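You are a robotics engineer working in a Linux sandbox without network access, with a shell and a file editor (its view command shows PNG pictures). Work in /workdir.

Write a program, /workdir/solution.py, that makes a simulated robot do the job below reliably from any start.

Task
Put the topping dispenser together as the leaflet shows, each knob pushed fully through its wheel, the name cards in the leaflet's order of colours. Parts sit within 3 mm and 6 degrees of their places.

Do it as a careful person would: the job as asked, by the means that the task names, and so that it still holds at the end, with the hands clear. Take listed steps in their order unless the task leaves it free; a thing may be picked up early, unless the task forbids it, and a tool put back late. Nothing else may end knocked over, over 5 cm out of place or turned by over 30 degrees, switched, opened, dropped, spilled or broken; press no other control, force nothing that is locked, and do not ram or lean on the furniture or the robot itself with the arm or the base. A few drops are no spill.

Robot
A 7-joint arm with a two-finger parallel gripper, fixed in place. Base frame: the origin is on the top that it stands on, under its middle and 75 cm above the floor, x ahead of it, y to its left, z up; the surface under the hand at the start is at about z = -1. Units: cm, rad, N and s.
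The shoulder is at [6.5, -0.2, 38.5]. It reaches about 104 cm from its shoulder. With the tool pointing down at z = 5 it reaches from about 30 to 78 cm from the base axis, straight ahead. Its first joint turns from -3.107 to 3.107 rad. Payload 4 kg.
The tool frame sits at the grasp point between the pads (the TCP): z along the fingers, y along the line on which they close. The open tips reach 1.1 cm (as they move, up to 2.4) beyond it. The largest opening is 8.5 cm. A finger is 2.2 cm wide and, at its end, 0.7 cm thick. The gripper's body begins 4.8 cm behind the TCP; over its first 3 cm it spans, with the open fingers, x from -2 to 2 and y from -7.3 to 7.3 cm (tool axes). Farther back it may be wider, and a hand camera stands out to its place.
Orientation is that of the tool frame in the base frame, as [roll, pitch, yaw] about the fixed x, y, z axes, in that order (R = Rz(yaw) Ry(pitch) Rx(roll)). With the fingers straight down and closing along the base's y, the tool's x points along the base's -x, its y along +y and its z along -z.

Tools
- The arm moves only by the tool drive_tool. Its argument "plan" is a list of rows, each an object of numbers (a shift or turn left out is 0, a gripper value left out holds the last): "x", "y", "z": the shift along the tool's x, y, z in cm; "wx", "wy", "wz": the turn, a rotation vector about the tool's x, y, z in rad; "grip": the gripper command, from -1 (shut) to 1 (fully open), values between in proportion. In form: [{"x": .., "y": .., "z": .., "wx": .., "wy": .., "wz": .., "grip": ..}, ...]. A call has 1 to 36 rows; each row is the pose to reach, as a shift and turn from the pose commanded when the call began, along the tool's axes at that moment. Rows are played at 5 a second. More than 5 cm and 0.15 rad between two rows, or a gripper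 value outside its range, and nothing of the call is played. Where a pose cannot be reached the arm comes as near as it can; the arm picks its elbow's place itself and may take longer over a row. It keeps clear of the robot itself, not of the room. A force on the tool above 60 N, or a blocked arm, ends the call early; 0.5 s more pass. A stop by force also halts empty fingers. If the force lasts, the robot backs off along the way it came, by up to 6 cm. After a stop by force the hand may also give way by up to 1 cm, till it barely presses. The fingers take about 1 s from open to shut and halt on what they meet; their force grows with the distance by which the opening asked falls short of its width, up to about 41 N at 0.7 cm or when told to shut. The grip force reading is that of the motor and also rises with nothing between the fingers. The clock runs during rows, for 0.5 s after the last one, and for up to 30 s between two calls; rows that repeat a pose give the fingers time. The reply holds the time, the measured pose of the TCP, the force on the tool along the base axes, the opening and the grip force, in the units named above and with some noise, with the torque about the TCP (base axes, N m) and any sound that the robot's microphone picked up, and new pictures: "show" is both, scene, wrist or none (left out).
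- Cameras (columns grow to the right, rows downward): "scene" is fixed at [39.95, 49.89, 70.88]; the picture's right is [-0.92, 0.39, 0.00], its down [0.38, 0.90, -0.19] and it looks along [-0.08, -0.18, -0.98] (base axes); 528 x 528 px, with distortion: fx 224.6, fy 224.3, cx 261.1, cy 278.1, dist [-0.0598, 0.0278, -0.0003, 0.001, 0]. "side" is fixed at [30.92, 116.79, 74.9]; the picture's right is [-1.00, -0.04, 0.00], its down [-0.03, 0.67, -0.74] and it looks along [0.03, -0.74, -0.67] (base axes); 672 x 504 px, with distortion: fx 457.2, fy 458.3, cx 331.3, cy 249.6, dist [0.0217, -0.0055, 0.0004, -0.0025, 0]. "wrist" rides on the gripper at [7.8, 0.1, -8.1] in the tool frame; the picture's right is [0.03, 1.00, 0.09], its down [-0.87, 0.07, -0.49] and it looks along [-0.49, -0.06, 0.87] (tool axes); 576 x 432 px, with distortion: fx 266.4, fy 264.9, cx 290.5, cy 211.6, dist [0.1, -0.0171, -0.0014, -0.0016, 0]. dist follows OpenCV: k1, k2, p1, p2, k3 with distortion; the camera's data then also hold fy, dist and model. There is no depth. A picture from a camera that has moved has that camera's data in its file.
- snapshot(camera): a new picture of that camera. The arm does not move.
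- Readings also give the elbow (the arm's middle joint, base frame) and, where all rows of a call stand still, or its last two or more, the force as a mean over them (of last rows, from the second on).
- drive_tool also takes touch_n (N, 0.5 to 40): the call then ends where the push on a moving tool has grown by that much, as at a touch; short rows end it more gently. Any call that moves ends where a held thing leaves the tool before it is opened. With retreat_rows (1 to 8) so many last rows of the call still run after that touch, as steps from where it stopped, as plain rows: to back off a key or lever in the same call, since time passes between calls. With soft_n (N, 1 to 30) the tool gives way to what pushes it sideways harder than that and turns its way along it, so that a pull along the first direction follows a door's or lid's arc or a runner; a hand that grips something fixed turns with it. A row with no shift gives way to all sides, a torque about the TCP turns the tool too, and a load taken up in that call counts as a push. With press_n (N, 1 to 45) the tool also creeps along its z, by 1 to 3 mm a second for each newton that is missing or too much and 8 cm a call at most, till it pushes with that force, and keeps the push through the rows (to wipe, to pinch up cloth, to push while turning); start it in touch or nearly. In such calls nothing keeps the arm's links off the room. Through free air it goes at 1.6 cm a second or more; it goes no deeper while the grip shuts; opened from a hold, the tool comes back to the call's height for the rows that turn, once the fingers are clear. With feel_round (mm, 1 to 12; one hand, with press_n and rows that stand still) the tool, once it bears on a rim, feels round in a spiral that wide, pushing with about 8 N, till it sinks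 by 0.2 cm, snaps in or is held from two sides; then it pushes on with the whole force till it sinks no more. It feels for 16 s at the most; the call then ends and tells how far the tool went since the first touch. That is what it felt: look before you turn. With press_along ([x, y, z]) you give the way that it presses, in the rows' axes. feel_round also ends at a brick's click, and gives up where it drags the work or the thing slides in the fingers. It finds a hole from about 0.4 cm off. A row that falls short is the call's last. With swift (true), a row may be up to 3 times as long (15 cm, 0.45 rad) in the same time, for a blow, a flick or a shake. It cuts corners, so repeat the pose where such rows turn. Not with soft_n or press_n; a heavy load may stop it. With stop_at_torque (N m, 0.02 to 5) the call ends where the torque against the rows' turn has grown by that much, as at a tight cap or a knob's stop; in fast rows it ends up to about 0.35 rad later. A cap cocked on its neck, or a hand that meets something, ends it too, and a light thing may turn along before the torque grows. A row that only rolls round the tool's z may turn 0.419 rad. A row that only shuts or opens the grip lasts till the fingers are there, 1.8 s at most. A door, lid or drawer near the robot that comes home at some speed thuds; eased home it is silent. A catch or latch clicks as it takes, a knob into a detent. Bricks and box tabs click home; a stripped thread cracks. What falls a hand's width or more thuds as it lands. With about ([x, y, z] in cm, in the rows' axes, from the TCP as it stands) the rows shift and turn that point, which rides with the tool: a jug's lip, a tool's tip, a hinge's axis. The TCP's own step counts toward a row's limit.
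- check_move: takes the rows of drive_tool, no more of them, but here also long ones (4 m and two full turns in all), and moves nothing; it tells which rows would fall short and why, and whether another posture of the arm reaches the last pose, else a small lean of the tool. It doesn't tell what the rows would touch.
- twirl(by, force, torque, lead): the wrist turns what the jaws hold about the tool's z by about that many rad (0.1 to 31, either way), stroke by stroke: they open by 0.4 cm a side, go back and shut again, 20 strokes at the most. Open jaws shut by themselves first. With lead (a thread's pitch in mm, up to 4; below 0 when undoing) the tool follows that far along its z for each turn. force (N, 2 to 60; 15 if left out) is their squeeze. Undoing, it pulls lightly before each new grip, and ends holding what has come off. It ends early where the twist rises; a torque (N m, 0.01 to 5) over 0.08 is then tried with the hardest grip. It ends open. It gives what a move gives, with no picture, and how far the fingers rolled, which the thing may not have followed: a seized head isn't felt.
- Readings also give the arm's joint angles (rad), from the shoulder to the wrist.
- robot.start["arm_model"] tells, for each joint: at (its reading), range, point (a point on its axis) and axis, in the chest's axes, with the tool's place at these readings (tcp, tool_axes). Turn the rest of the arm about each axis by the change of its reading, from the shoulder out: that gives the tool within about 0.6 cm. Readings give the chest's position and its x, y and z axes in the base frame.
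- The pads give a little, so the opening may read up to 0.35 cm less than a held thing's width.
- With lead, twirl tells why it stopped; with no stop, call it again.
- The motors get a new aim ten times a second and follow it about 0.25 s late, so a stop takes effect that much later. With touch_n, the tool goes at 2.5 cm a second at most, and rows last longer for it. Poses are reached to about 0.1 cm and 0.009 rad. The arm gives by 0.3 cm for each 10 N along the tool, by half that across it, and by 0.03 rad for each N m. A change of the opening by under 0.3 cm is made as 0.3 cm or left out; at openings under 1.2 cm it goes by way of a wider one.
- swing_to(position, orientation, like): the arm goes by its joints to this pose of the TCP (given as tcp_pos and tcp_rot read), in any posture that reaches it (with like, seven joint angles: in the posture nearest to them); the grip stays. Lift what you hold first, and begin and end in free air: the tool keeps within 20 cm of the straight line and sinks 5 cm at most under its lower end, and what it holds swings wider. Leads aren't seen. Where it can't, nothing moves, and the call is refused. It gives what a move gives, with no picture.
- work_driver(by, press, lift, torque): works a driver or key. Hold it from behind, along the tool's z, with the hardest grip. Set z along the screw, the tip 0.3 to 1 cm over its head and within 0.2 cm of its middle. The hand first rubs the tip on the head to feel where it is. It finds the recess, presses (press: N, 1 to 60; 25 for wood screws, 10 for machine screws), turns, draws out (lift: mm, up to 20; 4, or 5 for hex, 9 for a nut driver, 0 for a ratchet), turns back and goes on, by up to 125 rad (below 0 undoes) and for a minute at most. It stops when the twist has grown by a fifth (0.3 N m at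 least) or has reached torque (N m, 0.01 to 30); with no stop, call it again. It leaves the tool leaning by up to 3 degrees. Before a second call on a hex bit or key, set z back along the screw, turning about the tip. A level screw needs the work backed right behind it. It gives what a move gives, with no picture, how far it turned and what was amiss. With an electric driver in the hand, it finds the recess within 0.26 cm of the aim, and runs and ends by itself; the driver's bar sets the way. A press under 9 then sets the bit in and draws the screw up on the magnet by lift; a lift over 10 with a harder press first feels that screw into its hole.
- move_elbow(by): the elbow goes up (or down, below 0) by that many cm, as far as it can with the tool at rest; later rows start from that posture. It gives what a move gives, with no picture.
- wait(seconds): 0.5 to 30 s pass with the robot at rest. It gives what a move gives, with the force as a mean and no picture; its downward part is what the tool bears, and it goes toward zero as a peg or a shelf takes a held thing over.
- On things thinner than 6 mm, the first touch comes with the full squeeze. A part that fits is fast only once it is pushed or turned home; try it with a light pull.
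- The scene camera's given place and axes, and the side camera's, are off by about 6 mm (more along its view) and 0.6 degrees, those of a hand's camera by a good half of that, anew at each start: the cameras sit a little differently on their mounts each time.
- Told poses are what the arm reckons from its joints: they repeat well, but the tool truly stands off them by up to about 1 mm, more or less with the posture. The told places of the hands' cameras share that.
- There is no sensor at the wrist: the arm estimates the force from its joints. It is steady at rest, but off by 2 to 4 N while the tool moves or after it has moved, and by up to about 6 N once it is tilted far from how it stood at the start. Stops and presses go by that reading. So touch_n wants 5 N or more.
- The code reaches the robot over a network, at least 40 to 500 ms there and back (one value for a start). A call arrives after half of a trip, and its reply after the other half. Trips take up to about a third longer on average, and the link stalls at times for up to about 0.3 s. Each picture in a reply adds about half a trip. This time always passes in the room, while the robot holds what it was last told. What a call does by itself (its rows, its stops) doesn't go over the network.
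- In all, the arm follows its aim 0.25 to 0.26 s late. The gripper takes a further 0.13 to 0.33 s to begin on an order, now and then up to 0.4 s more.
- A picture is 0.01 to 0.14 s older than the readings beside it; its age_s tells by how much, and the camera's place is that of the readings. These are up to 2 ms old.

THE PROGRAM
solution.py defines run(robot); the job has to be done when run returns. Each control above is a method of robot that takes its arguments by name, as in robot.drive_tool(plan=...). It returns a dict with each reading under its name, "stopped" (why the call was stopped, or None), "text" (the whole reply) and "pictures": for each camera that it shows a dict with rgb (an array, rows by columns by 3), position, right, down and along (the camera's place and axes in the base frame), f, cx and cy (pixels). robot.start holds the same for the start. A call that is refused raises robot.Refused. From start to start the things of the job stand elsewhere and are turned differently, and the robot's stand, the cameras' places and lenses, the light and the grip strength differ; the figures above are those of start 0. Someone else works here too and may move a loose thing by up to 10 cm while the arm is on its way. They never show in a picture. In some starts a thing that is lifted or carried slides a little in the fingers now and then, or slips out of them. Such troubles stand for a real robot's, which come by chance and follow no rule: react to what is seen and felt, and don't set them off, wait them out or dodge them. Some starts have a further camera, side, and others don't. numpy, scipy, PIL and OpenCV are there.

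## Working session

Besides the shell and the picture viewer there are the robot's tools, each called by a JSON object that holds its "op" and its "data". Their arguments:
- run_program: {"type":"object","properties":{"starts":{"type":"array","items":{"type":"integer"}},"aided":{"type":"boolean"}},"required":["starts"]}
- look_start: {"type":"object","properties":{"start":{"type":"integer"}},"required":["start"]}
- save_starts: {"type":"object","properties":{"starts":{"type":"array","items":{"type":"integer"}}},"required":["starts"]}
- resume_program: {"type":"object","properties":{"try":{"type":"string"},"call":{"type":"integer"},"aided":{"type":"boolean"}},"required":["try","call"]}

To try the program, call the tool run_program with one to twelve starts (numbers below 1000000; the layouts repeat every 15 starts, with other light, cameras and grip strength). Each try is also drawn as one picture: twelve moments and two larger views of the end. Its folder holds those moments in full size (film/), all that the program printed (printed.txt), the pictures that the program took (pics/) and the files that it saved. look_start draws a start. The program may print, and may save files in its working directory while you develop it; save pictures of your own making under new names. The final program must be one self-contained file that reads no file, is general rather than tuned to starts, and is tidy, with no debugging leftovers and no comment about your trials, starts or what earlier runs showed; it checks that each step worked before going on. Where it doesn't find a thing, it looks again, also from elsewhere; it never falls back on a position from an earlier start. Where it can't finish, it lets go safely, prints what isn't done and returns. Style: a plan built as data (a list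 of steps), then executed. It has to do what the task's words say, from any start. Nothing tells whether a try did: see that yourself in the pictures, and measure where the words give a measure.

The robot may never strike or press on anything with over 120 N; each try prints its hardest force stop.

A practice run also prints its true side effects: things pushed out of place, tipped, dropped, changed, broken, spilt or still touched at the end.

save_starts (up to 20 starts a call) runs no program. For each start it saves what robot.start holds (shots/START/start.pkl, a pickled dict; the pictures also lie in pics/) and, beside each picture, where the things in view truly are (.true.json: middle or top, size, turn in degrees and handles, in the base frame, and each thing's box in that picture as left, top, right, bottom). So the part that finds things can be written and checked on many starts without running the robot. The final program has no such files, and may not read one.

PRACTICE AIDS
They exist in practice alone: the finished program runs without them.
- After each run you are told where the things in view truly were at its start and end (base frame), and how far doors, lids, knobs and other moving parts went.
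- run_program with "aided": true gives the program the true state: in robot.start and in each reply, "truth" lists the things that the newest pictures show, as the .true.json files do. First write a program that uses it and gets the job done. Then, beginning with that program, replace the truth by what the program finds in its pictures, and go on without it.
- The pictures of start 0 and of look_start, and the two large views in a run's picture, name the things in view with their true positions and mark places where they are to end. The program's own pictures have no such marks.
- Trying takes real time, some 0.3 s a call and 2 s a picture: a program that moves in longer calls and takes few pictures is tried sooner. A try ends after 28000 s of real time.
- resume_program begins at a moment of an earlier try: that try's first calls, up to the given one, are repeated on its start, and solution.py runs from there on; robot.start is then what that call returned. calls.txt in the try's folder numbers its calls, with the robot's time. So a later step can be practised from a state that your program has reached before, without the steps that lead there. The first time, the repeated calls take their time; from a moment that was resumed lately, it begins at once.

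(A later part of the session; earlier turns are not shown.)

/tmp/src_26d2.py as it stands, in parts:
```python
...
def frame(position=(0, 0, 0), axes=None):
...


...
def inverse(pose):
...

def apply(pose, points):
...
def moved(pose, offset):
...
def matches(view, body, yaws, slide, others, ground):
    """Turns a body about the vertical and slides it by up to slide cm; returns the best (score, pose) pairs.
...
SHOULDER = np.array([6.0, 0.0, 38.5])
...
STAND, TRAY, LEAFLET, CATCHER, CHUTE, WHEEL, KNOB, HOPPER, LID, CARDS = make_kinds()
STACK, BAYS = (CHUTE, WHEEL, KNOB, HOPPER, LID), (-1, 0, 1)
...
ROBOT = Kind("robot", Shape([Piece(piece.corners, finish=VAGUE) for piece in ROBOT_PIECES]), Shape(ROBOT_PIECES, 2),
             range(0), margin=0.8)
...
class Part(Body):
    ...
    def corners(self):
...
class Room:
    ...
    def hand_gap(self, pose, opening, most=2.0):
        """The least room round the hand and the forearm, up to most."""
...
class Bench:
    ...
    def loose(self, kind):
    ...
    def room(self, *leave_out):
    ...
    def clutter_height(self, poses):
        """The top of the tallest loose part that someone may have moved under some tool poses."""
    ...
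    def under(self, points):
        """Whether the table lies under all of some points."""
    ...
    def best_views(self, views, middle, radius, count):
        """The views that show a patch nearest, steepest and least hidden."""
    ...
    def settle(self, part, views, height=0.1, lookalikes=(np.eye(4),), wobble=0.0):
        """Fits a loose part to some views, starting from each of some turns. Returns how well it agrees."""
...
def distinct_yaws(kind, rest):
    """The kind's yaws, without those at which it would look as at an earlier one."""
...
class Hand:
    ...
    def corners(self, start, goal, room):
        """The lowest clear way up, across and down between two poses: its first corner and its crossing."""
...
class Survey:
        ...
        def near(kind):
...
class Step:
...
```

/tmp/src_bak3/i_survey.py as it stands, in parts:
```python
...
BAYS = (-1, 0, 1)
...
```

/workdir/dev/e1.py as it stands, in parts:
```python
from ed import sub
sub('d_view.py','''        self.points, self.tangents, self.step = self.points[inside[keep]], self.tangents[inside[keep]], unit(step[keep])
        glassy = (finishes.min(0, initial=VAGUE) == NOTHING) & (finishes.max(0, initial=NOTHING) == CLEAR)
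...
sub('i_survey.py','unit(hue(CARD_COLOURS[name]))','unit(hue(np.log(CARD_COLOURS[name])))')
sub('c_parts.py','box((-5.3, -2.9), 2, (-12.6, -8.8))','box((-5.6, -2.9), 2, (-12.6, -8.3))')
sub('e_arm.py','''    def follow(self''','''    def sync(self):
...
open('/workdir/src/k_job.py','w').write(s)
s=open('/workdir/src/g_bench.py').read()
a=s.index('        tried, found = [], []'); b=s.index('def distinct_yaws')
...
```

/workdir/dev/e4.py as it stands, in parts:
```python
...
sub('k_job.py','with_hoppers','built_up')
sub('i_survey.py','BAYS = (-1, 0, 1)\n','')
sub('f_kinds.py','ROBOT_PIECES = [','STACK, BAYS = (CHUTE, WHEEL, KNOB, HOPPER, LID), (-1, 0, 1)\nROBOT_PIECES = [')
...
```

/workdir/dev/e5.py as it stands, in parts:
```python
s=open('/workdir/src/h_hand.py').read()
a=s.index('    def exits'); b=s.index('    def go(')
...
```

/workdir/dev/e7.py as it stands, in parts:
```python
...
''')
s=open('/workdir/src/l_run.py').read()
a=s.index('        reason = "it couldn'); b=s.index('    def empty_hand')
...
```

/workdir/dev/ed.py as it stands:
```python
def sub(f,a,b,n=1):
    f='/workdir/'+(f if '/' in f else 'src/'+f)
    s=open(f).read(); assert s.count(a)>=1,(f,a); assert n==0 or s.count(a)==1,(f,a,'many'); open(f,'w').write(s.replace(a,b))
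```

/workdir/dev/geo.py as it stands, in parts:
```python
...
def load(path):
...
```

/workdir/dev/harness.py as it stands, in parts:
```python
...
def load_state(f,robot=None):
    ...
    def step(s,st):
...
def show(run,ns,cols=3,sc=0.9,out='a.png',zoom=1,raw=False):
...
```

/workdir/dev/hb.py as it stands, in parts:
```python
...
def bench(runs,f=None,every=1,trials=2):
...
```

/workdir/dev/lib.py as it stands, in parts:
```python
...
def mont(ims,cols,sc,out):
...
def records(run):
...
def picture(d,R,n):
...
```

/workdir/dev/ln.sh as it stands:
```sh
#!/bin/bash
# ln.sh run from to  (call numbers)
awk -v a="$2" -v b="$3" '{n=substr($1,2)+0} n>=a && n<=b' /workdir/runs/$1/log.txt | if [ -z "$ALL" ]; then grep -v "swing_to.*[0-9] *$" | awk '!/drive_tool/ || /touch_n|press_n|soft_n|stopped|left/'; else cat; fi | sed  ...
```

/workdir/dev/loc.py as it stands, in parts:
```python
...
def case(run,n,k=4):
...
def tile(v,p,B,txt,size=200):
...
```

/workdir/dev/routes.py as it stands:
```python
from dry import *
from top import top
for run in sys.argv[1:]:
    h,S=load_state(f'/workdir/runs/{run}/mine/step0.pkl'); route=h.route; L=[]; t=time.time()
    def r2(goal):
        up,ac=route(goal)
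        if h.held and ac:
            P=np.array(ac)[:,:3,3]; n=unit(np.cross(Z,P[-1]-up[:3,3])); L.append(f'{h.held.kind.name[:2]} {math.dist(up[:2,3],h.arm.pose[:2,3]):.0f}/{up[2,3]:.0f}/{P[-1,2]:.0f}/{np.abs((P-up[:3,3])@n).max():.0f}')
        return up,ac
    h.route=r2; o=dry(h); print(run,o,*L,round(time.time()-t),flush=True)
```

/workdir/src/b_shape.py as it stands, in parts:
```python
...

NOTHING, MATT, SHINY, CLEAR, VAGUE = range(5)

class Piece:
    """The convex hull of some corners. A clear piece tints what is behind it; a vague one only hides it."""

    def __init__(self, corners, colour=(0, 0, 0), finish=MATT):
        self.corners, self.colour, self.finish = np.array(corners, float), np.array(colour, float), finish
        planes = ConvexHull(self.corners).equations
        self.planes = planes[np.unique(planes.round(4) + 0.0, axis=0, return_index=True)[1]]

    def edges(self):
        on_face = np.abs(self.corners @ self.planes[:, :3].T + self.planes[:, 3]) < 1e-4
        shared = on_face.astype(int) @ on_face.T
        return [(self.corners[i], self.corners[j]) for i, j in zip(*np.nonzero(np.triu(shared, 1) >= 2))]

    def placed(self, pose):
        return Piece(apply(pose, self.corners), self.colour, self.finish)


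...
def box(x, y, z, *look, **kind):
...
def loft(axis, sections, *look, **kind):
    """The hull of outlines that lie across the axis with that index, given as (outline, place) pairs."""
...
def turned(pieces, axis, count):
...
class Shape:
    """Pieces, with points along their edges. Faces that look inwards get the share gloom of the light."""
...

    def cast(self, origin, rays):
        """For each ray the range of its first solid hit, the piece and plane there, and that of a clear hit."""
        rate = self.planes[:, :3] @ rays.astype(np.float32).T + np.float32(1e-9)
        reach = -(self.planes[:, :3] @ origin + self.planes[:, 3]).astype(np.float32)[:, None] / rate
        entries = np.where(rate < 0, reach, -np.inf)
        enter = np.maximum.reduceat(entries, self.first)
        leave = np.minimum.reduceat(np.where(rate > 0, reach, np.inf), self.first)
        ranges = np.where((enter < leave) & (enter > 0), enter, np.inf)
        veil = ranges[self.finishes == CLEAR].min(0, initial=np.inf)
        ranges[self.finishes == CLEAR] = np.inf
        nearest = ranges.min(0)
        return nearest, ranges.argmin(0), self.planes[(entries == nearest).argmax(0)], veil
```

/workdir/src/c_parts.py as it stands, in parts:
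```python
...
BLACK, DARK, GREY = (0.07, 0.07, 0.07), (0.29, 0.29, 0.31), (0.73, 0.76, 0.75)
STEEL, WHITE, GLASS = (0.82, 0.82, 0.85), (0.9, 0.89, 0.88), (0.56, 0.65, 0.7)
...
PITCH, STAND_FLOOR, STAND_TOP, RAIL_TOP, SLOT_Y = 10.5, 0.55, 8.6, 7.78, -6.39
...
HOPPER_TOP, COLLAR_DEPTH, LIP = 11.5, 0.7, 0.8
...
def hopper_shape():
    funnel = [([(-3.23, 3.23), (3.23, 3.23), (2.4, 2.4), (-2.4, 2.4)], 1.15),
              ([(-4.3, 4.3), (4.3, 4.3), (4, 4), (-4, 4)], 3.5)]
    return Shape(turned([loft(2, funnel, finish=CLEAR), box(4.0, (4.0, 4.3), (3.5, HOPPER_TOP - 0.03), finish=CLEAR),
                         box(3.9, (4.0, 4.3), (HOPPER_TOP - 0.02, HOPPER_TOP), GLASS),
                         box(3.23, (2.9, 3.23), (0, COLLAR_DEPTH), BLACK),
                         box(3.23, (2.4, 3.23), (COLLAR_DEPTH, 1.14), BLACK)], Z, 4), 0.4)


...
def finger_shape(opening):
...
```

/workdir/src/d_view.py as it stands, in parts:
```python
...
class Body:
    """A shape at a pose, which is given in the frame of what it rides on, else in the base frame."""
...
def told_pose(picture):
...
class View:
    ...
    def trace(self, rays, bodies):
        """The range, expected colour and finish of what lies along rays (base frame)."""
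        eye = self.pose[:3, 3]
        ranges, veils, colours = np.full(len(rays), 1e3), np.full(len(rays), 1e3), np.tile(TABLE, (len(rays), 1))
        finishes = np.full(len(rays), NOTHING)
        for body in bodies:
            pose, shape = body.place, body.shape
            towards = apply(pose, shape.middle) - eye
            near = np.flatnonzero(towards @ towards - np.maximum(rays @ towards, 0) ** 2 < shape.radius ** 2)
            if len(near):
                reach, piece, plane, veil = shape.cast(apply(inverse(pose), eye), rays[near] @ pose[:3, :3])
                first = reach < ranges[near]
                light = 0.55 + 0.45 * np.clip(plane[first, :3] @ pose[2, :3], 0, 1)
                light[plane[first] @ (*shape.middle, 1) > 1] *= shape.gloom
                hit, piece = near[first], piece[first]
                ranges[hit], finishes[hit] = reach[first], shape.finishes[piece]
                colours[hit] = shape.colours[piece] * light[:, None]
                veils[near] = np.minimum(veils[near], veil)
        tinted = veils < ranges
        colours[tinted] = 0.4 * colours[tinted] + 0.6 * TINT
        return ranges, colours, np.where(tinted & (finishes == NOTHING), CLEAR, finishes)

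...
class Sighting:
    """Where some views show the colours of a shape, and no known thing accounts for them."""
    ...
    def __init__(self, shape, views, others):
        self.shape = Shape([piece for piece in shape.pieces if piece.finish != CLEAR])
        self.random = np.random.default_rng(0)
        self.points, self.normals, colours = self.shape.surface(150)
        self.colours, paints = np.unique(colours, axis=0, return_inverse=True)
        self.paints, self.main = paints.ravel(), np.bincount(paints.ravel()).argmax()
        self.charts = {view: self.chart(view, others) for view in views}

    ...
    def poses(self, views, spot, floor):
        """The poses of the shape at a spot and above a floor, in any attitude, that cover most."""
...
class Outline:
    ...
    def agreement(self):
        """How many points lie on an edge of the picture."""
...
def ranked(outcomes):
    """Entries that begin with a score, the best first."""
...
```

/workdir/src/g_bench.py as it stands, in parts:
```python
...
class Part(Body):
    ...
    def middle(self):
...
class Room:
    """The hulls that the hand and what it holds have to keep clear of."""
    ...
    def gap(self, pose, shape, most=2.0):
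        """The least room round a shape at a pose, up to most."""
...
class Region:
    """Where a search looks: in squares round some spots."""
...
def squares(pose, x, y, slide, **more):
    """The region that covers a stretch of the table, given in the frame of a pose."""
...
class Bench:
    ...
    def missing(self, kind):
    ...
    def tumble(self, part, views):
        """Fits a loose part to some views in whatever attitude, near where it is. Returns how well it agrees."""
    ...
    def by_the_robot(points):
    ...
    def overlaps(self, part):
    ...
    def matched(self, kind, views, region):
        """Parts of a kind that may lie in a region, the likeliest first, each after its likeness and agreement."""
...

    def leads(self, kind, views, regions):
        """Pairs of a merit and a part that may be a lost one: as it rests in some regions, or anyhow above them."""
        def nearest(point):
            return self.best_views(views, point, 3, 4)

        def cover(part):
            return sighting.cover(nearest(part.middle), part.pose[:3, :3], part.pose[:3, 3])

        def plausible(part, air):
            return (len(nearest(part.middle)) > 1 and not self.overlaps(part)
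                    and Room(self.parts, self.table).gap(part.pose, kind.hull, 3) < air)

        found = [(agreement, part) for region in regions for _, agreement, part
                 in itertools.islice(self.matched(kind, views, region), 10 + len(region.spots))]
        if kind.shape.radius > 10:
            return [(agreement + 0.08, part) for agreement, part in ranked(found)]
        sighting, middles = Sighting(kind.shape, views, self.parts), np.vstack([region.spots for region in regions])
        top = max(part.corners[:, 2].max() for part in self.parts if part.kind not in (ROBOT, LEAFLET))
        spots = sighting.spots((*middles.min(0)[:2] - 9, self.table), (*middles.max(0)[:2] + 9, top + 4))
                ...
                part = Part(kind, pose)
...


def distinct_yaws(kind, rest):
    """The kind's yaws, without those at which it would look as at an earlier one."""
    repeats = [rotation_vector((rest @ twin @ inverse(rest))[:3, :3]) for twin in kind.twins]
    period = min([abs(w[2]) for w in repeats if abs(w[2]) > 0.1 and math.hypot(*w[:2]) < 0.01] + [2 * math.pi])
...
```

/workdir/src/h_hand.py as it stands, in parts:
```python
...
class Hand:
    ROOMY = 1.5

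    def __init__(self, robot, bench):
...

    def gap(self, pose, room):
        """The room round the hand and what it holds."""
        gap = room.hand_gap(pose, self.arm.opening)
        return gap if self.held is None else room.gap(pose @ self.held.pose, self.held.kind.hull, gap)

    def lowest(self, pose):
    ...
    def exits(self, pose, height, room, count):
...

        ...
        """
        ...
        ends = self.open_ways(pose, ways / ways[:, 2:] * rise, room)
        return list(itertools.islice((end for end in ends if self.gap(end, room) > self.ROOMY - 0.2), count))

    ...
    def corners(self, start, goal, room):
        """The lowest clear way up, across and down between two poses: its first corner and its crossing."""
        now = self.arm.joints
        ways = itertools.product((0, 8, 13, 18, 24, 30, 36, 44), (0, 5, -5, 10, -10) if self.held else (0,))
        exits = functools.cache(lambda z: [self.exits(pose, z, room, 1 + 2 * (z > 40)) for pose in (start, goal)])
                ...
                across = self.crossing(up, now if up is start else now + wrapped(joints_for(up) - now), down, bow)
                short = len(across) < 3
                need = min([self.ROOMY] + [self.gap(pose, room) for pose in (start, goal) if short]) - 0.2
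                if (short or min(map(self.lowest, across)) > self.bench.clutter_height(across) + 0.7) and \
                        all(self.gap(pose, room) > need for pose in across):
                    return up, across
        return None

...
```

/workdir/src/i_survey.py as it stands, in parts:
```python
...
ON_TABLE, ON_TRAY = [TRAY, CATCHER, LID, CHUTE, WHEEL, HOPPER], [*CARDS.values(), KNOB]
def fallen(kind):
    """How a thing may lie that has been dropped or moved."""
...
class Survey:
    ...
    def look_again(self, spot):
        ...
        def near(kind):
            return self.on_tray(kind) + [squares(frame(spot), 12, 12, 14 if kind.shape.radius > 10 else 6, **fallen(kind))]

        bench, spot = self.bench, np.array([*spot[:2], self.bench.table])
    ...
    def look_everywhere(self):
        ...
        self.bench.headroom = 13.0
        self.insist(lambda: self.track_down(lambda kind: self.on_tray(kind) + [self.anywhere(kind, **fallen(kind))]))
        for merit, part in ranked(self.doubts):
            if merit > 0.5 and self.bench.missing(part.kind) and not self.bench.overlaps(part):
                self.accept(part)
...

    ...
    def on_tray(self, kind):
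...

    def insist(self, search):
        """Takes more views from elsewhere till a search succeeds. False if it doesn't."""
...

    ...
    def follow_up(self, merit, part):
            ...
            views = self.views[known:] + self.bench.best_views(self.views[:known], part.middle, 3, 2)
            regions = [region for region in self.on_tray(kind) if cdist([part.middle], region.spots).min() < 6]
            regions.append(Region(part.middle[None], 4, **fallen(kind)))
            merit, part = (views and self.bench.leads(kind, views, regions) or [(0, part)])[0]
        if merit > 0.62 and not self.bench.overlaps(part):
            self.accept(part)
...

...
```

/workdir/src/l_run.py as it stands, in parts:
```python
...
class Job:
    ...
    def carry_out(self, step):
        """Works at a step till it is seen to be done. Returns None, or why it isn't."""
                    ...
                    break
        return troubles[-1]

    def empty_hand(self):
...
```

```bash
cd /workdir/dev; python - <<'E'
from ed import *
sub('b_shape.py','NOTHING, MATT, SHINY, CLEAR, VAGUE = range(5)','NOTHING, MATT, SHINY, RIM, CLEAR, VAGUE = range(6)')
sub('b_shape.py','''    """The convex hull of some corners. A clear piece tints what is behind it; a vague one only hides it."""
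''','''    """The convex hull of some corners.

    A clear piece tints what is behind it, and a vague one only hides it. A rim is clear unless it is lit from above.
    """
''')
sub('b_shape.py','def cast(self, origin, rays):','def cast(self, origin, rays, upright):')
sub('b_shape.py','''        veil = ranges[self.finishes == CLEAR].min(0, initial=np.inf)
        ranges[self.finishes == CLEAR] = np.inf
''','''        clear = (self.finishes == CLEAR) | (self.finishes == RIM) & (not upright)
        veil = ranges[clear].min(0, initial=np.inf)
        ranges[clear] = np.inf
''')
sub('d_view.py','''                reach, piece, plane, veil = shape.cast(apply(inverse(pose), eye), rays[near] @ pose[:3, :3])
''','''                reach, piece, plane, veil = shape.cast(apply(inverse(pose), eye), rays[near] @ pose[:3, :3],
                                                       upright=pose[2, 2] > 0.5)
''')
sub('c_parts.py','HOPPER_TOP), GLASS)','HOPPER_TOP), GLASS, RIM)')
E
python - <<'E'
from l7 import *
P=pickle.load(open('/tmp/hp.pkl','rb')); cs=[(case(r,n),p) for (r,n),p in P.items()]
for run in ('039_start43','039_start47','039_start48'):
    h,S=load_state(f'/workdir/runs/{run}/mine/step0.pkl'); d,R=records(run); vs=[]
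    for m,(name,kw,o) in R.items():
        if name=='snapshot' and m<S['n']: p=picture(d,R,m); vs.append(View(p,h.camera,[Body(finger_shape(8.5),told_pose(p)@inverse(h.mount))]))
    q=h.bench.loose(HOPPER)[0]; h.bench.parts.remove(q); cs.append(((h,h.bench.best_views(vs,q.middle,5,4)),q.pose))
def shape(inner,depth):
    funnel = [([(-3.23, 3.23), (3.23, 3.23), (inner, inner), (-inner, inner)], 1.15),([(-4.3, 4.3), (4.3, 4.3), (4, 4), (-4, 4)], 3.5)]
    return Shape(turned([loft(2, funnel, finish=CLEAR), box(4.0, (4.0, 4.3), (3.5, HOPPER_TOP - 0.03), finish=CLEAR),box(3.9, (4.0, 4.3), (HOPPER_TOP - 0.02, HOPPER_TOP), GLASS,RIM),box(3.23, (2.9, 3.23), (0, depth), BLACK),box(3.23, (inner, 3.23), (depth, 1.14), BLACK)], Z, 4), 0.4)
for inner,depth in ((2.4,.7),(2.5,.7),(2.6,.7),(2.7,.7),(2.5,.85),(2.6,.85)):
    sh=shape(inner,depth); o=[]
    for (h,vs),pose in cs:
        p=Part(HOPPER,pose); p.shape=sh; o.append(h.bench.settle(p,vs,0.2,wobble=2))
    print(inner,depth,np.round(o,2),np.mean(o).round(3),flush=True)
E
```

```text
2.4 0.7 [0.81 0.83 0.62 0.8  0.83 0.76 0.84 0.74] 0.778
2.5 0.7 [0.81 0.84 0.64 0.81 0.88 0.77 0.82 0.74] 0.788
2.6 0.7 [0.81 0.86 0.64 0.81 0.87 0.77 0.81 0.72] 0.786
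2.7 0.7 [0.8  0.83 0.61 0.78 0.88 0.78 0.79 0.71] 0.771
2.5 0.85 [0.81 0.84 0.62 0.81 0.88 0.75 0.82 0.74] 0.784
2.6 0.85 [0.81 0.85 0.61 0.82 0.86 0.77 0.81 0.72] 0.779
```

```bash
cd /workdir/dev; python - <<'E'
from ed import *
sub('c_parts.py','(2.4, 2.4), (-2.4, 2.4)], 1.15)','(2.5, 2.5), (-2.5, 2.5)], 1.15)')
sub('c_parts.py','box(3.23, (2.4, 3.23), (COLLAR','box(3.23, (2.5, 3.23), (COLLAR')
sub('d_view.py','''        self.shape = Shape([piece for piece in shape.pieces if piece.finish != CLEAR])
        self.random = np.random.default_rng(0)
''','''        self.shape, self.random = shape, np.random.default_rng(0)
''')
s=open('/workdir/src/g_bench.py').read()
a=s.index('    def leads(self'); b=s.index('\n\ndef distinct_yaws')
s=s[:a]+'''    def sighted(self, kind, sighting, views, middles):
        """Parts of a kind in any attitude where its colours show near some middles, each after its agreement."""
        top = max(part.corners[:, 2].max() for part in self.parts if part.kind not in (ROBOT, LEAFLET))
        spots = sighting.spots((*middles.min(0)[:2] - 9, self.table), (*middles.max(0)[:2] + 9, top + 4))
        for spot in spots[(cdist(spots[:, :2], self.spots[:, :2]) < 5).any(1) & ~self.by_the_robot(spots)][:4]:
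            nearest = self.best_views(views, spot, 3, 4)
            for pose in sighting.poses(nearest, spot, self.table) if nearest else ():
                part = Part(kind, pose)
                yield self.settle(part, nearest, 0.3, wobble=5) - 0.06, part

    def leads(self, kind, views, regions, hints=()):
        """Pairs of a merit and a part that may be a lost one: in some regions, above them, or as one of some hints."""
        def nearest(part):
            return self.best_views(views, part.middle, 3, 4)

        def cover(part):
            return sighting.cover(nearest(part), part.pose[:3, :3], part.pose[:3, 3]) if sighting else 0.14

        def plausible(part, air):
            return (len(nearest(part)) > 1 and not self.overlaps(part)
                    and Room(self.parts, self.table).gap(part.pose, kind.hull, 3) < air)

        sighting = kind not in (CATCHER, HOPPER, TRAY) and Sighting(kind.shape, views, self.parts)
        found = [(self.settle(part, nearest(part), 0.3, wobble=3) - 0.06, part) for part in hints if nearest(part)]
        for region in regions:
            found += [lead[1:] for lead in itertools.islice(self.matched(kind, views, region), 10 + len(region.spots))]
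        if sighting:
            found += self.sighted(kind, sighting, views, np.vstack([region.spots for region in regions]))
        found = [lead for lead in ranked(found) if plausible(lead[1], 2.0)]
        if found and found[0][0] < 0.6 and kind.shape.radius < 10:
            part = Part(kind, max(found, key=lambda lead: 0.2 * lead[0] + cover(lead[1]))[1].pose)
            found.append((self.tumble(part, nearest(part)) - 0.06, part))
        return ranked((score + min(cover(part), 0.3) / 2, part) for score, part in found if plausible(part, 0.8))
'''+s[b:]
open('/workdir/src/g_bench.py','w').write(s)
sub('i_survey.py','''            return self.on_tray(kind) + [squares(frame(spot), 12, 12, 14 if kind.shape.radius > 10 else 6, **fallen(kind))]
''','''            slide = 14 if kind.shape.radius > 10 else 6
            return self.perches(kind, spot, 20) + [squares(frame(spot), 12, 12, slide, **fallen(kind))]
''')
sub('i_survey.py','''lambda kind: self.on_tray(kind) + [self.anywhere''','''lambda kind: self.perches(kind) + [self.anywhere''')
sub('i_survey.py','''    def insist(self, search):''','''    def perches(self, kind, spot=SHOULDER, within=math.inf):
        """The regions near a spot where a thing may lie above the table: on the tray and on the stand."""
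        stand, rests = self.bench.stand, [moved(rest, STAND_TOP * Z) for rest in kind.rests[:3]]
        top = Region(apply(stand.pose, np.outer(BAYS, PITCH * X)), 6, rests + [frame(CHUTE.seat)] * (kind is CHUTE),
                     [stand], fallen(kind)["slacks"])
        return [region for region in self.on_tray(kind) + [top] * (kind in STACK)
                if cdist([spot[:2]], region.spots[:, :2]).min() < within]

    def insist(self, search):''')
sub('i_survey.py','''            regions = [region for region in self.on_tray(kind) if cdist([part.middle], region.spots).min() < 6]
            regions.append(Region(part.middle[None], 4, **fallen(kind)))
            merit, part = (views and self.bench.leads(kind, views, regions) or [(0, part)])[0]
''','''            regions = self.perches(kind, part.middle, 7) + [Region(part.middle[None], 4, **fallen(kind))]
            merit, part = (views and self.bench.leads(kind, views, regions, [part]) or [(0, part)])[0]
''')
E
cat > l6.py <<'E'
from loc import *
C=[('039_start38',321),('039_start38',424),('039_start46',701),('039_start45',202),('039_start45',375)]+[(f'040_start{s}',n) for s,n in [(0,62),(2,173),(5,198),(5,84),(5,378),(5,419),(5,458),(5,500),(5,575),(5,742),(5,771),(6,88)]]
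C=[a.split(':') for a in sys.argv[2:]] if len(sys.argv)>2 else C[int(sys.argv[1])::2]
ims=[]
for run,n,*only in C:
    h,vs=case(run,int(n)); B=h.bench; line=[l for l in open(f'/workdir/runs/{run}/log.txt') if l.startswith(f'[{n} ') and 'look_again' in l][0]
    spot=np.array([*map(float,line.split('[')[2].split(']')[0].split()[:2]),B.table])
    for kind in ON_TABLE+ON_TRAY:
        if B.missing(kind) and not (run=='040_start5' and int(n)>200 and kind is CHUTE) and (not only or kind.name.startswith(only[0])):
            t=time.process_time(); L=B.leads(kind,vs,Survey(h).perches(kind,spot,20)+[squares(frame(spot),12,12,14 if kind.shape.radius>10 else 6,**fallen(kind))])
            print(run,n,kind.name,[(round(float(m),2),q.middle.round(1).tolist(),q.pose[2,:3].round(1).tolist()) for m,q in L[:1]],round(time.process_time()-t),flush=True)
            if L: ims+=[tile(v,L[0][1],B,f'{run[4:]} {n} {L[0][0]:.2f}',190) for v in vs]
mont(ims,8,1,f'l{sys.argv[1]}.png')
E
(python l6.py 0 041_start2:434:h 041_start3:555:h 041_start7:618:h 041_start8:538:h 041_start7:720:h > /tmp/o1 2>&1 & python l6.py 1 041_start1:139:ch 041_start3:145:ch 041_start6:125:ch 041_start4:117:ch > /tmp/o2 2>&1; wait); cat /tmp/o1 /tmp/o2
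```

```text
041_start2 434 hopper [(0.48, [24.7, 9.3, 12.1], [-0.3, -0.7, 0.7])] 36
041_start3 555 hopper [(0.5, [36.3, -20.0, 4.2], [0.0, 1.0, 0.0])] 30
041_start7 618 hopper [(0.56, [25.8, 5.5, 11.2], [0.4, 0.3, 0.9])] 42
041_start8 538 hopper [(0.07, [42.9, -22.2, 4.1], [0.0, 1.0, 0.0])] 29
041_start7 720 hopper [(0.89, [29.2, -20.4, 4.0], [0.2, 1.0, -0.0])] 12
041_start1 139 chute [(0.71, [27.3, 36.2, 11.1], [-1.0, 0.0, 0.0])] 48
041_start3 145 chute [(0.22, [25.7, 24.2, 11.8], [0.0, -0.8, -0.7])] 44
041_start6 125 chute [(0.83, [37.0, 3.6, 11.8], [-0.0, 0.0, 1.0])] 26
041_start4 117 chute [(0.77, [25.0, 23.4, 10.0], [0.0, -0.0, 1.0])] 26
```

```bash
cd /workdir/dev; python - <<'E'
from l7 import *
P=pickle.load(open('/tmp/hp.pkl','rb'))
for run,n,kind,xyz in C[:4]+C[6:7]:
    h,vs=case(run,n); B=h.bench; line=[l for l in open(f'/workdir/runs/{run}/log.txt') if l.startswith(f'[{n} ') and 'look_again' in l][0]
    spot=np.array([*map(float,line.split('[')[2].split(']')[0].split()[:2]),B.table])
    reg=squares(frame(spot),12,12,6,**fallen(kind)) if kind is HOPPER else Survey(h).perches(kind)[0]
    cand=[]
    for sp,rest in itertools.product(reg.spots,reg.rests):
        body=Body(kind.shape,moved(rest,(*(sp-apply(rest,kind.shape.middle))[:2],B.table)))
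        for v in B.best_views(vs,apply(body.pose,kind.shape.middle),0.7*(6+kind.shape.radius),kind.glances): cand+=[(s,p,v.n) for s,p in matches(v,body,distinct_yaws(kind,rest),6,B.parts,reg.ground)]
    cand=ranked(cand); near=[(k,round(s,2),m,p[2,:3].round().tolist(),round(math.dist(apply(p,kind.shape.middle),xyz),1)) for k,(s,p,m) in enumerate(cand) if math.dist(apply(p,kind.shape.middle),xyz)<3]
    print(run,n,spot.round(),xyz,len(cand),[round(c[0],2) for c in cand[:30:5]],near[:4],flush=True)
E
```

```text
041_start2 434 [37.  1. -0.] (42.5, -13.5, 5.2) 104 [0.6, 0.49, 0.47, 0.44, 0.42, 0.41] [(10, 0.47, 436, [0.0, 1.0, 0.0], 2.1), (22, 0.41, 438, [0.0, 1.0, 0.0], 1.0), (23, 0.41, 438, [0.0, 1.0, 0.0], 1.2), (53, 0.36, 436, [0.0, 1.0, 0.0], 1.4)]
041_start3 555 [ 40. -21.  -0.] (46.5, -21.9, 4.3) 172 [0.64, 0.49, 0.46, 0.45, 0.44, 0.43] [(13, 0.45, 559, [0.0, 1.0, 0.0], 2.2), (16, 0.45, 559, [0.0, 1.0, 0.0], 0.6), (18, 0.45, 559, [0.0, 1.0, 0.0], 2.3), (30, 0.43, 561, [0.0, 1.0, 0.0], 1.4)]
041_start7 618 [35. -3. -1.] (35.4, -8.6, 6.2) 130 [0.65, 0.55, 0.52, 0.49, 0.48, 0.44] []
041_start8 538 [ 42. -19.  -0.] (56.4, -22.3, 4.2) 170 [0.54, 0.49, 0.47, 0.44, 0.41, 0.4] [(12, 0.46, 544, [0.0, 1.0, 0.0], 0.9), (48, 0.38, 542, [0.0, 1.0, 0.0], 2.0), (81, 0.35, 542, [0.0, 1.0, 0.0], 2.7)]
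041_start3 145 [26. 27. -0.] (25.6, 28.1, 11.9) 52 [0.83, 0.63, 0.54, 0.5, 0.45, 0.44] [(7, 0.59, 149, [0.0, 0.0, 1.0], 2.5), (21, 0.45, 149, [0.0, 0.0, 1.0], 2.5), (39, 0.36, 147, [0.0, 0.0, 1.0], 2.0), (51, 0.3, 147, [0.0, 0.0, 1.0], 1.3)]
```

```bash
cd /workdir/dev; python - <<'E'
from ed import *
sub('g_bench.py','''            found += [lead[1:] for lead in itertools.islice(self.matched(kind, views, region), 10 + len(region.spots))]
''','''            for k, (_, agreement, part) in enumerate(self.matched(kind, views, region)):
                found.append((agreement, part))
                if k - len(region.spots) > (8 if ranked(found)[0][0] > 0.66 else 55):
                    break
''')
sub('i_survey.py','if merit > 0.5 and self.bench.missing','if merit > 0.55 and self.bench.missing')
E
(python l6.py 0 041_start2:434:h 041_start3:555:h 041_start7:618:h > /tmp/o1 2>&1 & python l6.py 1  041_start3:145:ch 041_start8:538:h 041_start6:562:h > /tmp/o2 2>&1; wait); cat /tmp/o1 /tmp/o2; W=140 ./ln.sh 041_start0 393 425 | head -50
```

```text
041_start2 434 hopper [(0.35, [53.4, -5.3, 6.9], [-0.6, -0.7, 0.4])] 34
041_start3 555 hopper [(0.9, [46.5, -21.9, 4.2], [-0.0, 1.0, 0.0])] 15
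041_start7 618 hopper [(0.56, [25.8, 5.5, 11.2], [0.4, 0.3, 0.9])] 43
041_start3 145 chute [(-0.04, [30.6, 30.5, 2.7], [-1.0, 0.0, 0.0])] 54
041_start8 538 hopper [(0.77, [56.5, -22.3, 4.2], [-0.0, 1.0, 0.0])] 12
041_start6 562 hopper [(0.07, [11.3, -19.1, 4.1], [0.0, 1.0, 0.0])] 31
[393 held 0.62 0.11 0.06 -0.16 / 0.6 0 0.1
[393 DROP hopper [60.1 -2.9 12.2] fall 2.4
[395 still held
[399 held 0.4 0.21 -0.03 1.40 / 1.5 -2.9 0.1
[399 stand 0.88 0.02 -0.15 0 / 0 0.0 0.1
[399 host 0.05 0 0 0 / 0 0 -0.0
[400 3 t9 [30.78 29.19 27.53] F [0.0, -2.0, -2.3] w 0.27 35.9 
[401 held 0.57 -0.30 0.01 1.02 / -0.5 2.4 0.1
[401 stand 0.88 0 0 0 / 0 0 -0.0
[401 host 0.11 0 0 0 / 0 0 0.0
[402 3 t9 [30.93 28.98 28.6 ] F [0.1, -1.1, -1.8] w 0.27 36.5 
[403 held 0.69 0 -0.01 0.01 / 0 0 -0.2
[403 stand 0.84 0.04 -0.04 0 / 0 0 -0.1
[403 host 0.08 0 0 0 / 0 0.0 0.0
[403 insert tilt 2 [30.89 29.01 24.91]
[405 6 t8 [30.99 28.95 26.28] F [0.3, -1.5, 1.0] w 0.27 36.1 stopped in row 4: TOUCH
[407 held 0.66 -0.01 0 0.01 / -0.3 -0.1 -0.0
[407 stand 0.86 -0.02 0.01 0 / 0 0 -0.0
[407 host 0.13 0 0 0 / 0 0.0 0.0
[409 6 t8 [31.2 28.95 26.24] F [0.5, -1.0, 1.4] w 0.27 36.2 stopped in row 4: TOUCH
[411 held 0.68 0 0 0 / 0 -0.1 0.0
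[411 stand 0.9 0.03 0 0 / 0 0.0 0.0
[411 host 0.05 0 0 0 / 0 0 -0.0
[413 6 t8 [30.91 29.15 26.25] F [-0.8, -1.2, 1.5] w 0.27 36.2 stopped in row 4: TOUCH
[415 held 0.7 0.01 -0.01 0.01 / -0.2 -0.1 0.0
[415 stand 0.86 -0.02 -0.01 0 / 0 0 0.0
[415 host 0.07 0 0 0 / 0 0 -0.0
[417 6 t8 [30.99 28.96 26.24] F [-1.2, 0.6, 0.1] w 0.27 36.4 stopped in row 4: TOUCH
[419 held 0.7 0 0 0.01 / 0 -0.1 -0.0
[419 stand 0.85 0 0.01 0 / 0 0 0.0
[419 host 0.06 0 0 0 / 0 0 0.0
[421 6 t8 [30.82 29.03 26.26] F [0.1, -0.9, 1.7] w 0.27 36.1 stopped in row 4: TOUCH
[423 held 0.65 0 0 0 / -0.1 -0.1 0.0
[423 stand 0.85 -0.01 0 0 / 0 0.0 -0.0
[423 host 0.04 0 0 0 / 0 0 0.0
[425 6 t8 [31.08 29.04 26.25] F [-1.8, -1.4, 1.1] w 0.27 36.0 stopped in row 4: TOUCH
```

```bash
cd /workdir/dev; python tr.py 041_start0:hute:110:405 | cut -c1-70; grep -E "STEP|DROP" ../runs/041_start0/log.txt | sed -n 5,24p | cut -c1-60;  python - <<'E'
from harness import *
show('041_start0',[399,403],2,0.9,raw=True)
E
```

```text
041_start0:hute:110:405
   110  chute [11.3, 48.4, 2.3] 77.0 [-1.0, 5.6]
   110  chute [28.7, 17.7, 13.9] 102.0 [10.6, 17.2]
   110  chute [9.6, 72.6, 2.3] 130.0 [-1.0, 5.6]
   112  chute [28.7, 17.6, 11.5] 102.0 [8.1, 14.8]
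   117  chute [28.7, 17.6, 9.3] 101.0 [6.0, 12.6]
   127  chute [11.3, 48.4, 4.8] 78.0 [1.5, 8.1]
   131  chute [26.6, 28.0, 13.9] 101.0 [10.6, 17.3]
   133  chute [26.6, 28.0, 11.4] 102.0 [8.1, 14.7]
   138  chute [26.6, 27.9, 9.3] 102.0 [6.0, 12.6]
   147  chute [9.6, 72.6, 4.8] 130.0 [1.5, 8.1]
   167  chute [9.3, 72.5, 4.7] 129.0 [1.4, 8.0]
   172  chute [24.5, 38.1, 14.0] 101.0 [10.6, 17.3]
   174  chute [24.6, 38.1, 11.4] 101.0 [8.1, 14.8]
   179  chute [24.6, 38.1, 9.3] 101.0 [6.0, 12.6]
   399  chute [25.5, 31.3, 10.4] -59.0 [7.6, 13.2]
[140 383s] STEP 4 chute (right) 17:04:16
[148 400s] DROP chute [ 9.7 72.5 10.4] fall 6.2
[181 495s] STEP 5 wheel (left) 17:06:28
[189 513s] DROP wheel [39.  63.2 10.6] fall 6.3
[230 619s] STEP 6 wheel (middle) 17:08:20
[252 676s] STEP 7 wheel (right) 17:09:04
[289 764s] STEP 8 knob (left) 17:10:51
[316 820s] STEP 9 knob (middle) 17:11:37
[342 879s] STEP 10 knob (right) 17:12:25
[365 936s] STEP 11 hoppers within reach 17:13:12
[365 936s] STEP 12 hopper (right) 17:13:13
[386 982s] STEP 13 hopper (middle) 17:13:52
[393 1000s] DROP hopper [60.1 -2.9 12.2] fall 2.4
[670 1580s] STEP 14 hopper (left) 17:31:56
[678 1602s] DROP hopper [56.3 -1.8 19.9] fall 10.0
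[802 2032s] STEP 15 lid (right) 17:56:12
[814 2065s] DROP lid [33.2 13.  30.2] fall 27.0
[930 2420s] STEP 16 lid (middle) 18:07:05
[930 2420s] STEP 17 lid (left) 18:07:05
[939 2442s] DROP lid [18.6  8.   5.3] fall 2.2
```

View /workdir/v/a.png

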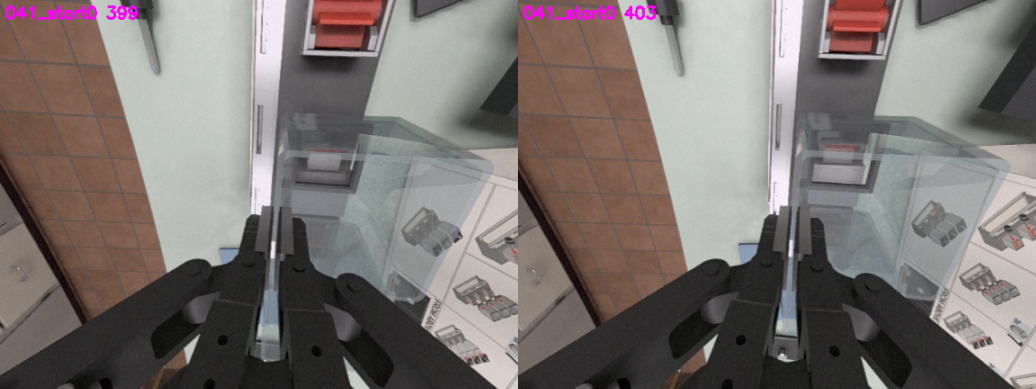

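```bash
cd /workdir/dev; python - <<'E'
from ed import *
sub('h_hand.py','''    ROOMY = 1.5
''','''    ROOMY, SAG = 1.5, 1.4
''')
sub('h_hand.py','''    def gap(self, pose, room):
        """The room round the hand and what it holds."""
        gap = room.hand_gap(pose, self.arm.opening)
        return gap if self.held is None else room.gap(pose @ self.held.pose, self.held.kind.hull, gap)
''','''    def gap(self, pose, room, sag=0.0):
        """The room round the hand and what it holds, if that has slid down by sag."""
        gap, held = room.hand_gap(pose, self.arm.opening), self.held
        return gap if held is None else room.gap(moved(pose, -sag * Z) @ held.pose, held.kind.hull, gap)

    def roomy(self, pose, room):
        return self.gap(pose, room, self.SAG) > self.ROOMY - 0.2
''')
sub('h_hand.py','if self.gap(end, room) > self.ROOMY - 0.2), count))','if self.roomy(end, room)), count))')
sub('h_hand.py','''                short = len(across) < 3
                need = min([self.ROOMY] + [self.gap(pose, room) for pose in (start, goal) if short]) - 0.2
                if (short or min(map(self.lowest, across)) > self.bench.clutter_height(across) + 0.7) and \\
                        all(self.gap(pose, room) > need for pose in across):
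                    return up, across
''','''                if len(across) < 3:
                    clear = all(self.gap(pose, room) > least - 0.2 for pose in across)
                else:
                    clear = (min(map(self.lowest, across)) > self.bench.clutter_height(across) + 0.7
                             and all(self.roomy(pose, room) for pose in across))
                if clear:
                    return up, across
''')
sub('h_hand.py','''        now = self.arm.joints
        ways =''','''        now, least = self.arm.joints, min(self.ROOMY, self.gap(start, room), self.gap(goal, room))
        ways =''')
sub('l_run.py','''                    break
        return troubles[-1]''','''                    break
                if step.needs and self.carry_out(Step(step.kind.host, step.bay)):
                    return "an earlier part has come off"
        return troubles[-1]''')
E
python routes.py 041_start0 039_start45 > /tmp/o2 &
python - <<'E'
from l7 import *
for run,n,kind,xyz in [C[0],C[2],C[6]]:
    h,vs=case(run,n); B=h.bench; line=[l for l in open(f'/workdir/runs/{run}/log.txt') if l.startswith(f'[{n} ') and 'look_again' in l][0]
    spot=np.array([*map(float,line.split('[')[2].split(']')[0].split()[:2]),B.table])
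    reg=squares(frame(spot),12,12,6,**fallen(kind)) if kind is HOPPER else Survey(h).perches(kind)[0]
    reg.slacks=[(0.05,0),(0.4,3),(0.8,8)]
    L=[(a,k,l,p) for k,(l,a,p) in enumerate(itertools.islice(B.matched(kind,vs,reg),120))]
    print(run,[(k//3,k%3,round(float(a),2),round(l,2),round(math.dist(p.middle,xyz))) for a,k,l,p in ranked(L)[:6]],'near',[(k//3,k%3,round(float(a),2),round(l,2),round(math.dist(p.middle,xyz))) for a,k,l,p in ranked(L) if math.dist(p.middle,xyz)<4][:5],flush=True)
E
wait; cat /tmp/o2
```

```text
041_start2 [(0, 2, 0.29, 0.6, 35), (16, 1, 0.26, 0.46, 11), (13, 1, 0.24, 0.45, 14), (16, 2, 0.22, 0.46, 11), (13, 2, 0.21, 0.45, 14), (0, 0, 0.0, 0.6, 35)] near [(9, 0, 0.0, 0.31, 4), (21, 0, 0.0, 0.45, 1), (9, 1, -0.06, 0.31, 4), (9, 2, -0.06, 0.31, 4), (21, 1, -0.06, 0.45, 1)]
041_start7 [(24, 1, 0.38, 0.46, 22), (24, 2, 0.29, 0.46, 22), (24, 0, 0.14, 0.46, 22), (0, 0, 0.0, 0.6, 18), (1, 0, 0.0, 0.55, 23), (2, 0, 0.0, 0.59, 26)] near []
041_start3 [(0, 2, 0.42, 0.38, 33), (0, 1, 0.36, 0.38, 33), (0, 0, 0.35, 0.38, 34), (1, 0, 0.0, 0.43, 33), (2, 0, 0.0, 0.31, 33), (3, 0, 0.0, 0.35, 33)] near [(7, 0, 0.0, 0.31, 2), (21, 0, 0.0, 0.38, 2), (39, 0, 0.0, 0.38, 2), (7, 1, -0.06, 0.31, 2), (7, 2, -0.06, 0.31, 2)]
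041_start0 ['lay-lid', 'lay-wheel'] li 7/18/18/0 cr 0/8/8/0 ch 7/18/18/0 ch 9/18/18/0 ch 5/18/18/0 wh 8/24/24/0 wh 9/24/24/0 wh 10/13/13/0 wh 7/24/24/0 kn 2/13/14/5 kn 2/13/14/5 kn 3/18/18/0 ho 9/30/30/0 ho 14/30/30/0 ho 10/30/30/0 li 1/36/36/0 li 8/36/36/0 or 1/18/18/5 pu 1/18/18/10 te 1/18/18/5 11
039_start45 ['lay-lid'] li 7/18/18/0 cr 0/8/8/0 ch 7/18/18/0 ch 9/18/18/0 ch 3/18/18/0 wh 8/24/24/0 wh 9/24/24/0 wh 9/18/21/0 kn 2/13/14/5 kn 2/13/14/5 kn 3/18/18/0 ho 9/30/30/0 ho 14/30/30/0 ho 11/30/30/0 li 1/36/36/0 li 6/36/36/0 or 1/18/18/5 pu 1/18/18/10 te 1/18/18/5 10
```

```bash
cd /workdir/dev; python - <<'E'
from ed import *
sub('h_hand.py','(0, 8, 13, 18, 24, 30, 36, 44)','(0, 8, 13, 18, 22, 27, 32, 37, 44)')
E
python - <<'E'
from l7 import *
for run,n,kind,xyz in [C[0],C[2],C[6]]:
    h,vs=case(run,n); B=h.bench; line=[l for l in open(f'/workdir/runs/{run}/log.txt') if l.startswith(f'[{n} ') and 'look_again' in l][0]
    spot=np.array([*map(float,line.split('[')[2].split(']')[0].split()[:2]),B.table])
    cand=[]
    for reg in [squares(frame(spot),12,12,6,**fallen(kind))]+Survey(h).perches(kind):
      for sp,rest in itertools.product(reg.spots,reg.rests):
        body=Body(kind.shape,moved(rest,(*(sp-apply(rest,kind.shape.middle))[:2],B.table)))
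        for v in B.best_views(vs,apply(body.pose,kind.shape.middle),0.7*(6+kind.shape.radius),kind.glances): cand+=[(s,Part(kind,p),v.n) for s,p in matches(v,body,distinct_yaws(kind,rest),6,B.parts,reg.ground)]
    cand=[c for c in cand if not B.overlaps(c[1]) and B.under(c[1].middle[None])]
    M=np.array([c[1].middle for c in cand]); w=np.array([c[0] for c in cand])**2; o=[]
    for _ in range(6):
        near=cdist(M,M)<3.5; k=(near@w).argmax(); c=np.average(M[near[k]],0,w[near[k]]+1e-9); o.append((round((near@w)[k],1),round(math.dist(c,xyz),1)))
        if o[-1][1]<4: p=Part(kind,frame(c-kind.hull.middle)); t=time.time(); a=B.tumble(p,vs); o.append(f'tumble {a:.2f} {math.dist(p.middle,xyz):.1f} {time.time()-t:.0f}s')
        w[near[k]]=0
    print(run,len(cand),o,flush=True)
E
```

```text
041_start2 101 [(np.float64(1.4), 8.4), (np.float64(0.9), 15.4), (np.float64(0.9), 24.7), (np.float64(0.9), 21.0), (np.float64(0.9), 1.2), 'tumble 0.81 0.1 20s', (np.float64(0.8), 8.8)]
041_start7 128 [(np.float64(1.5), 7.7), (np.float64(1.4), 15.4), (np.float64(1.4), 17.3), (np.float64(1.4), 24.2), (np.float64(1.2), 13.2), (np.float64(0.9), 12.3)]
041_start3 137 [(np.float64(3.1), 10.6), (np.float64(3.1), 18.7), (np.float64(2.9), 9.3), (np.float64(2.5), 31.2), (np.float64(2.1), 4.9), (np.float64(2.1), 12.5)]
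```

```bash
cd /workdir; python dev/mk.py && python -c "import solution" && cp -r src /tmp/src_bak9; free -m | head -2
```

```text
               total        used        free      shared  buff/cache   available
Mem:            3984         398        3370          13         486        3586
```

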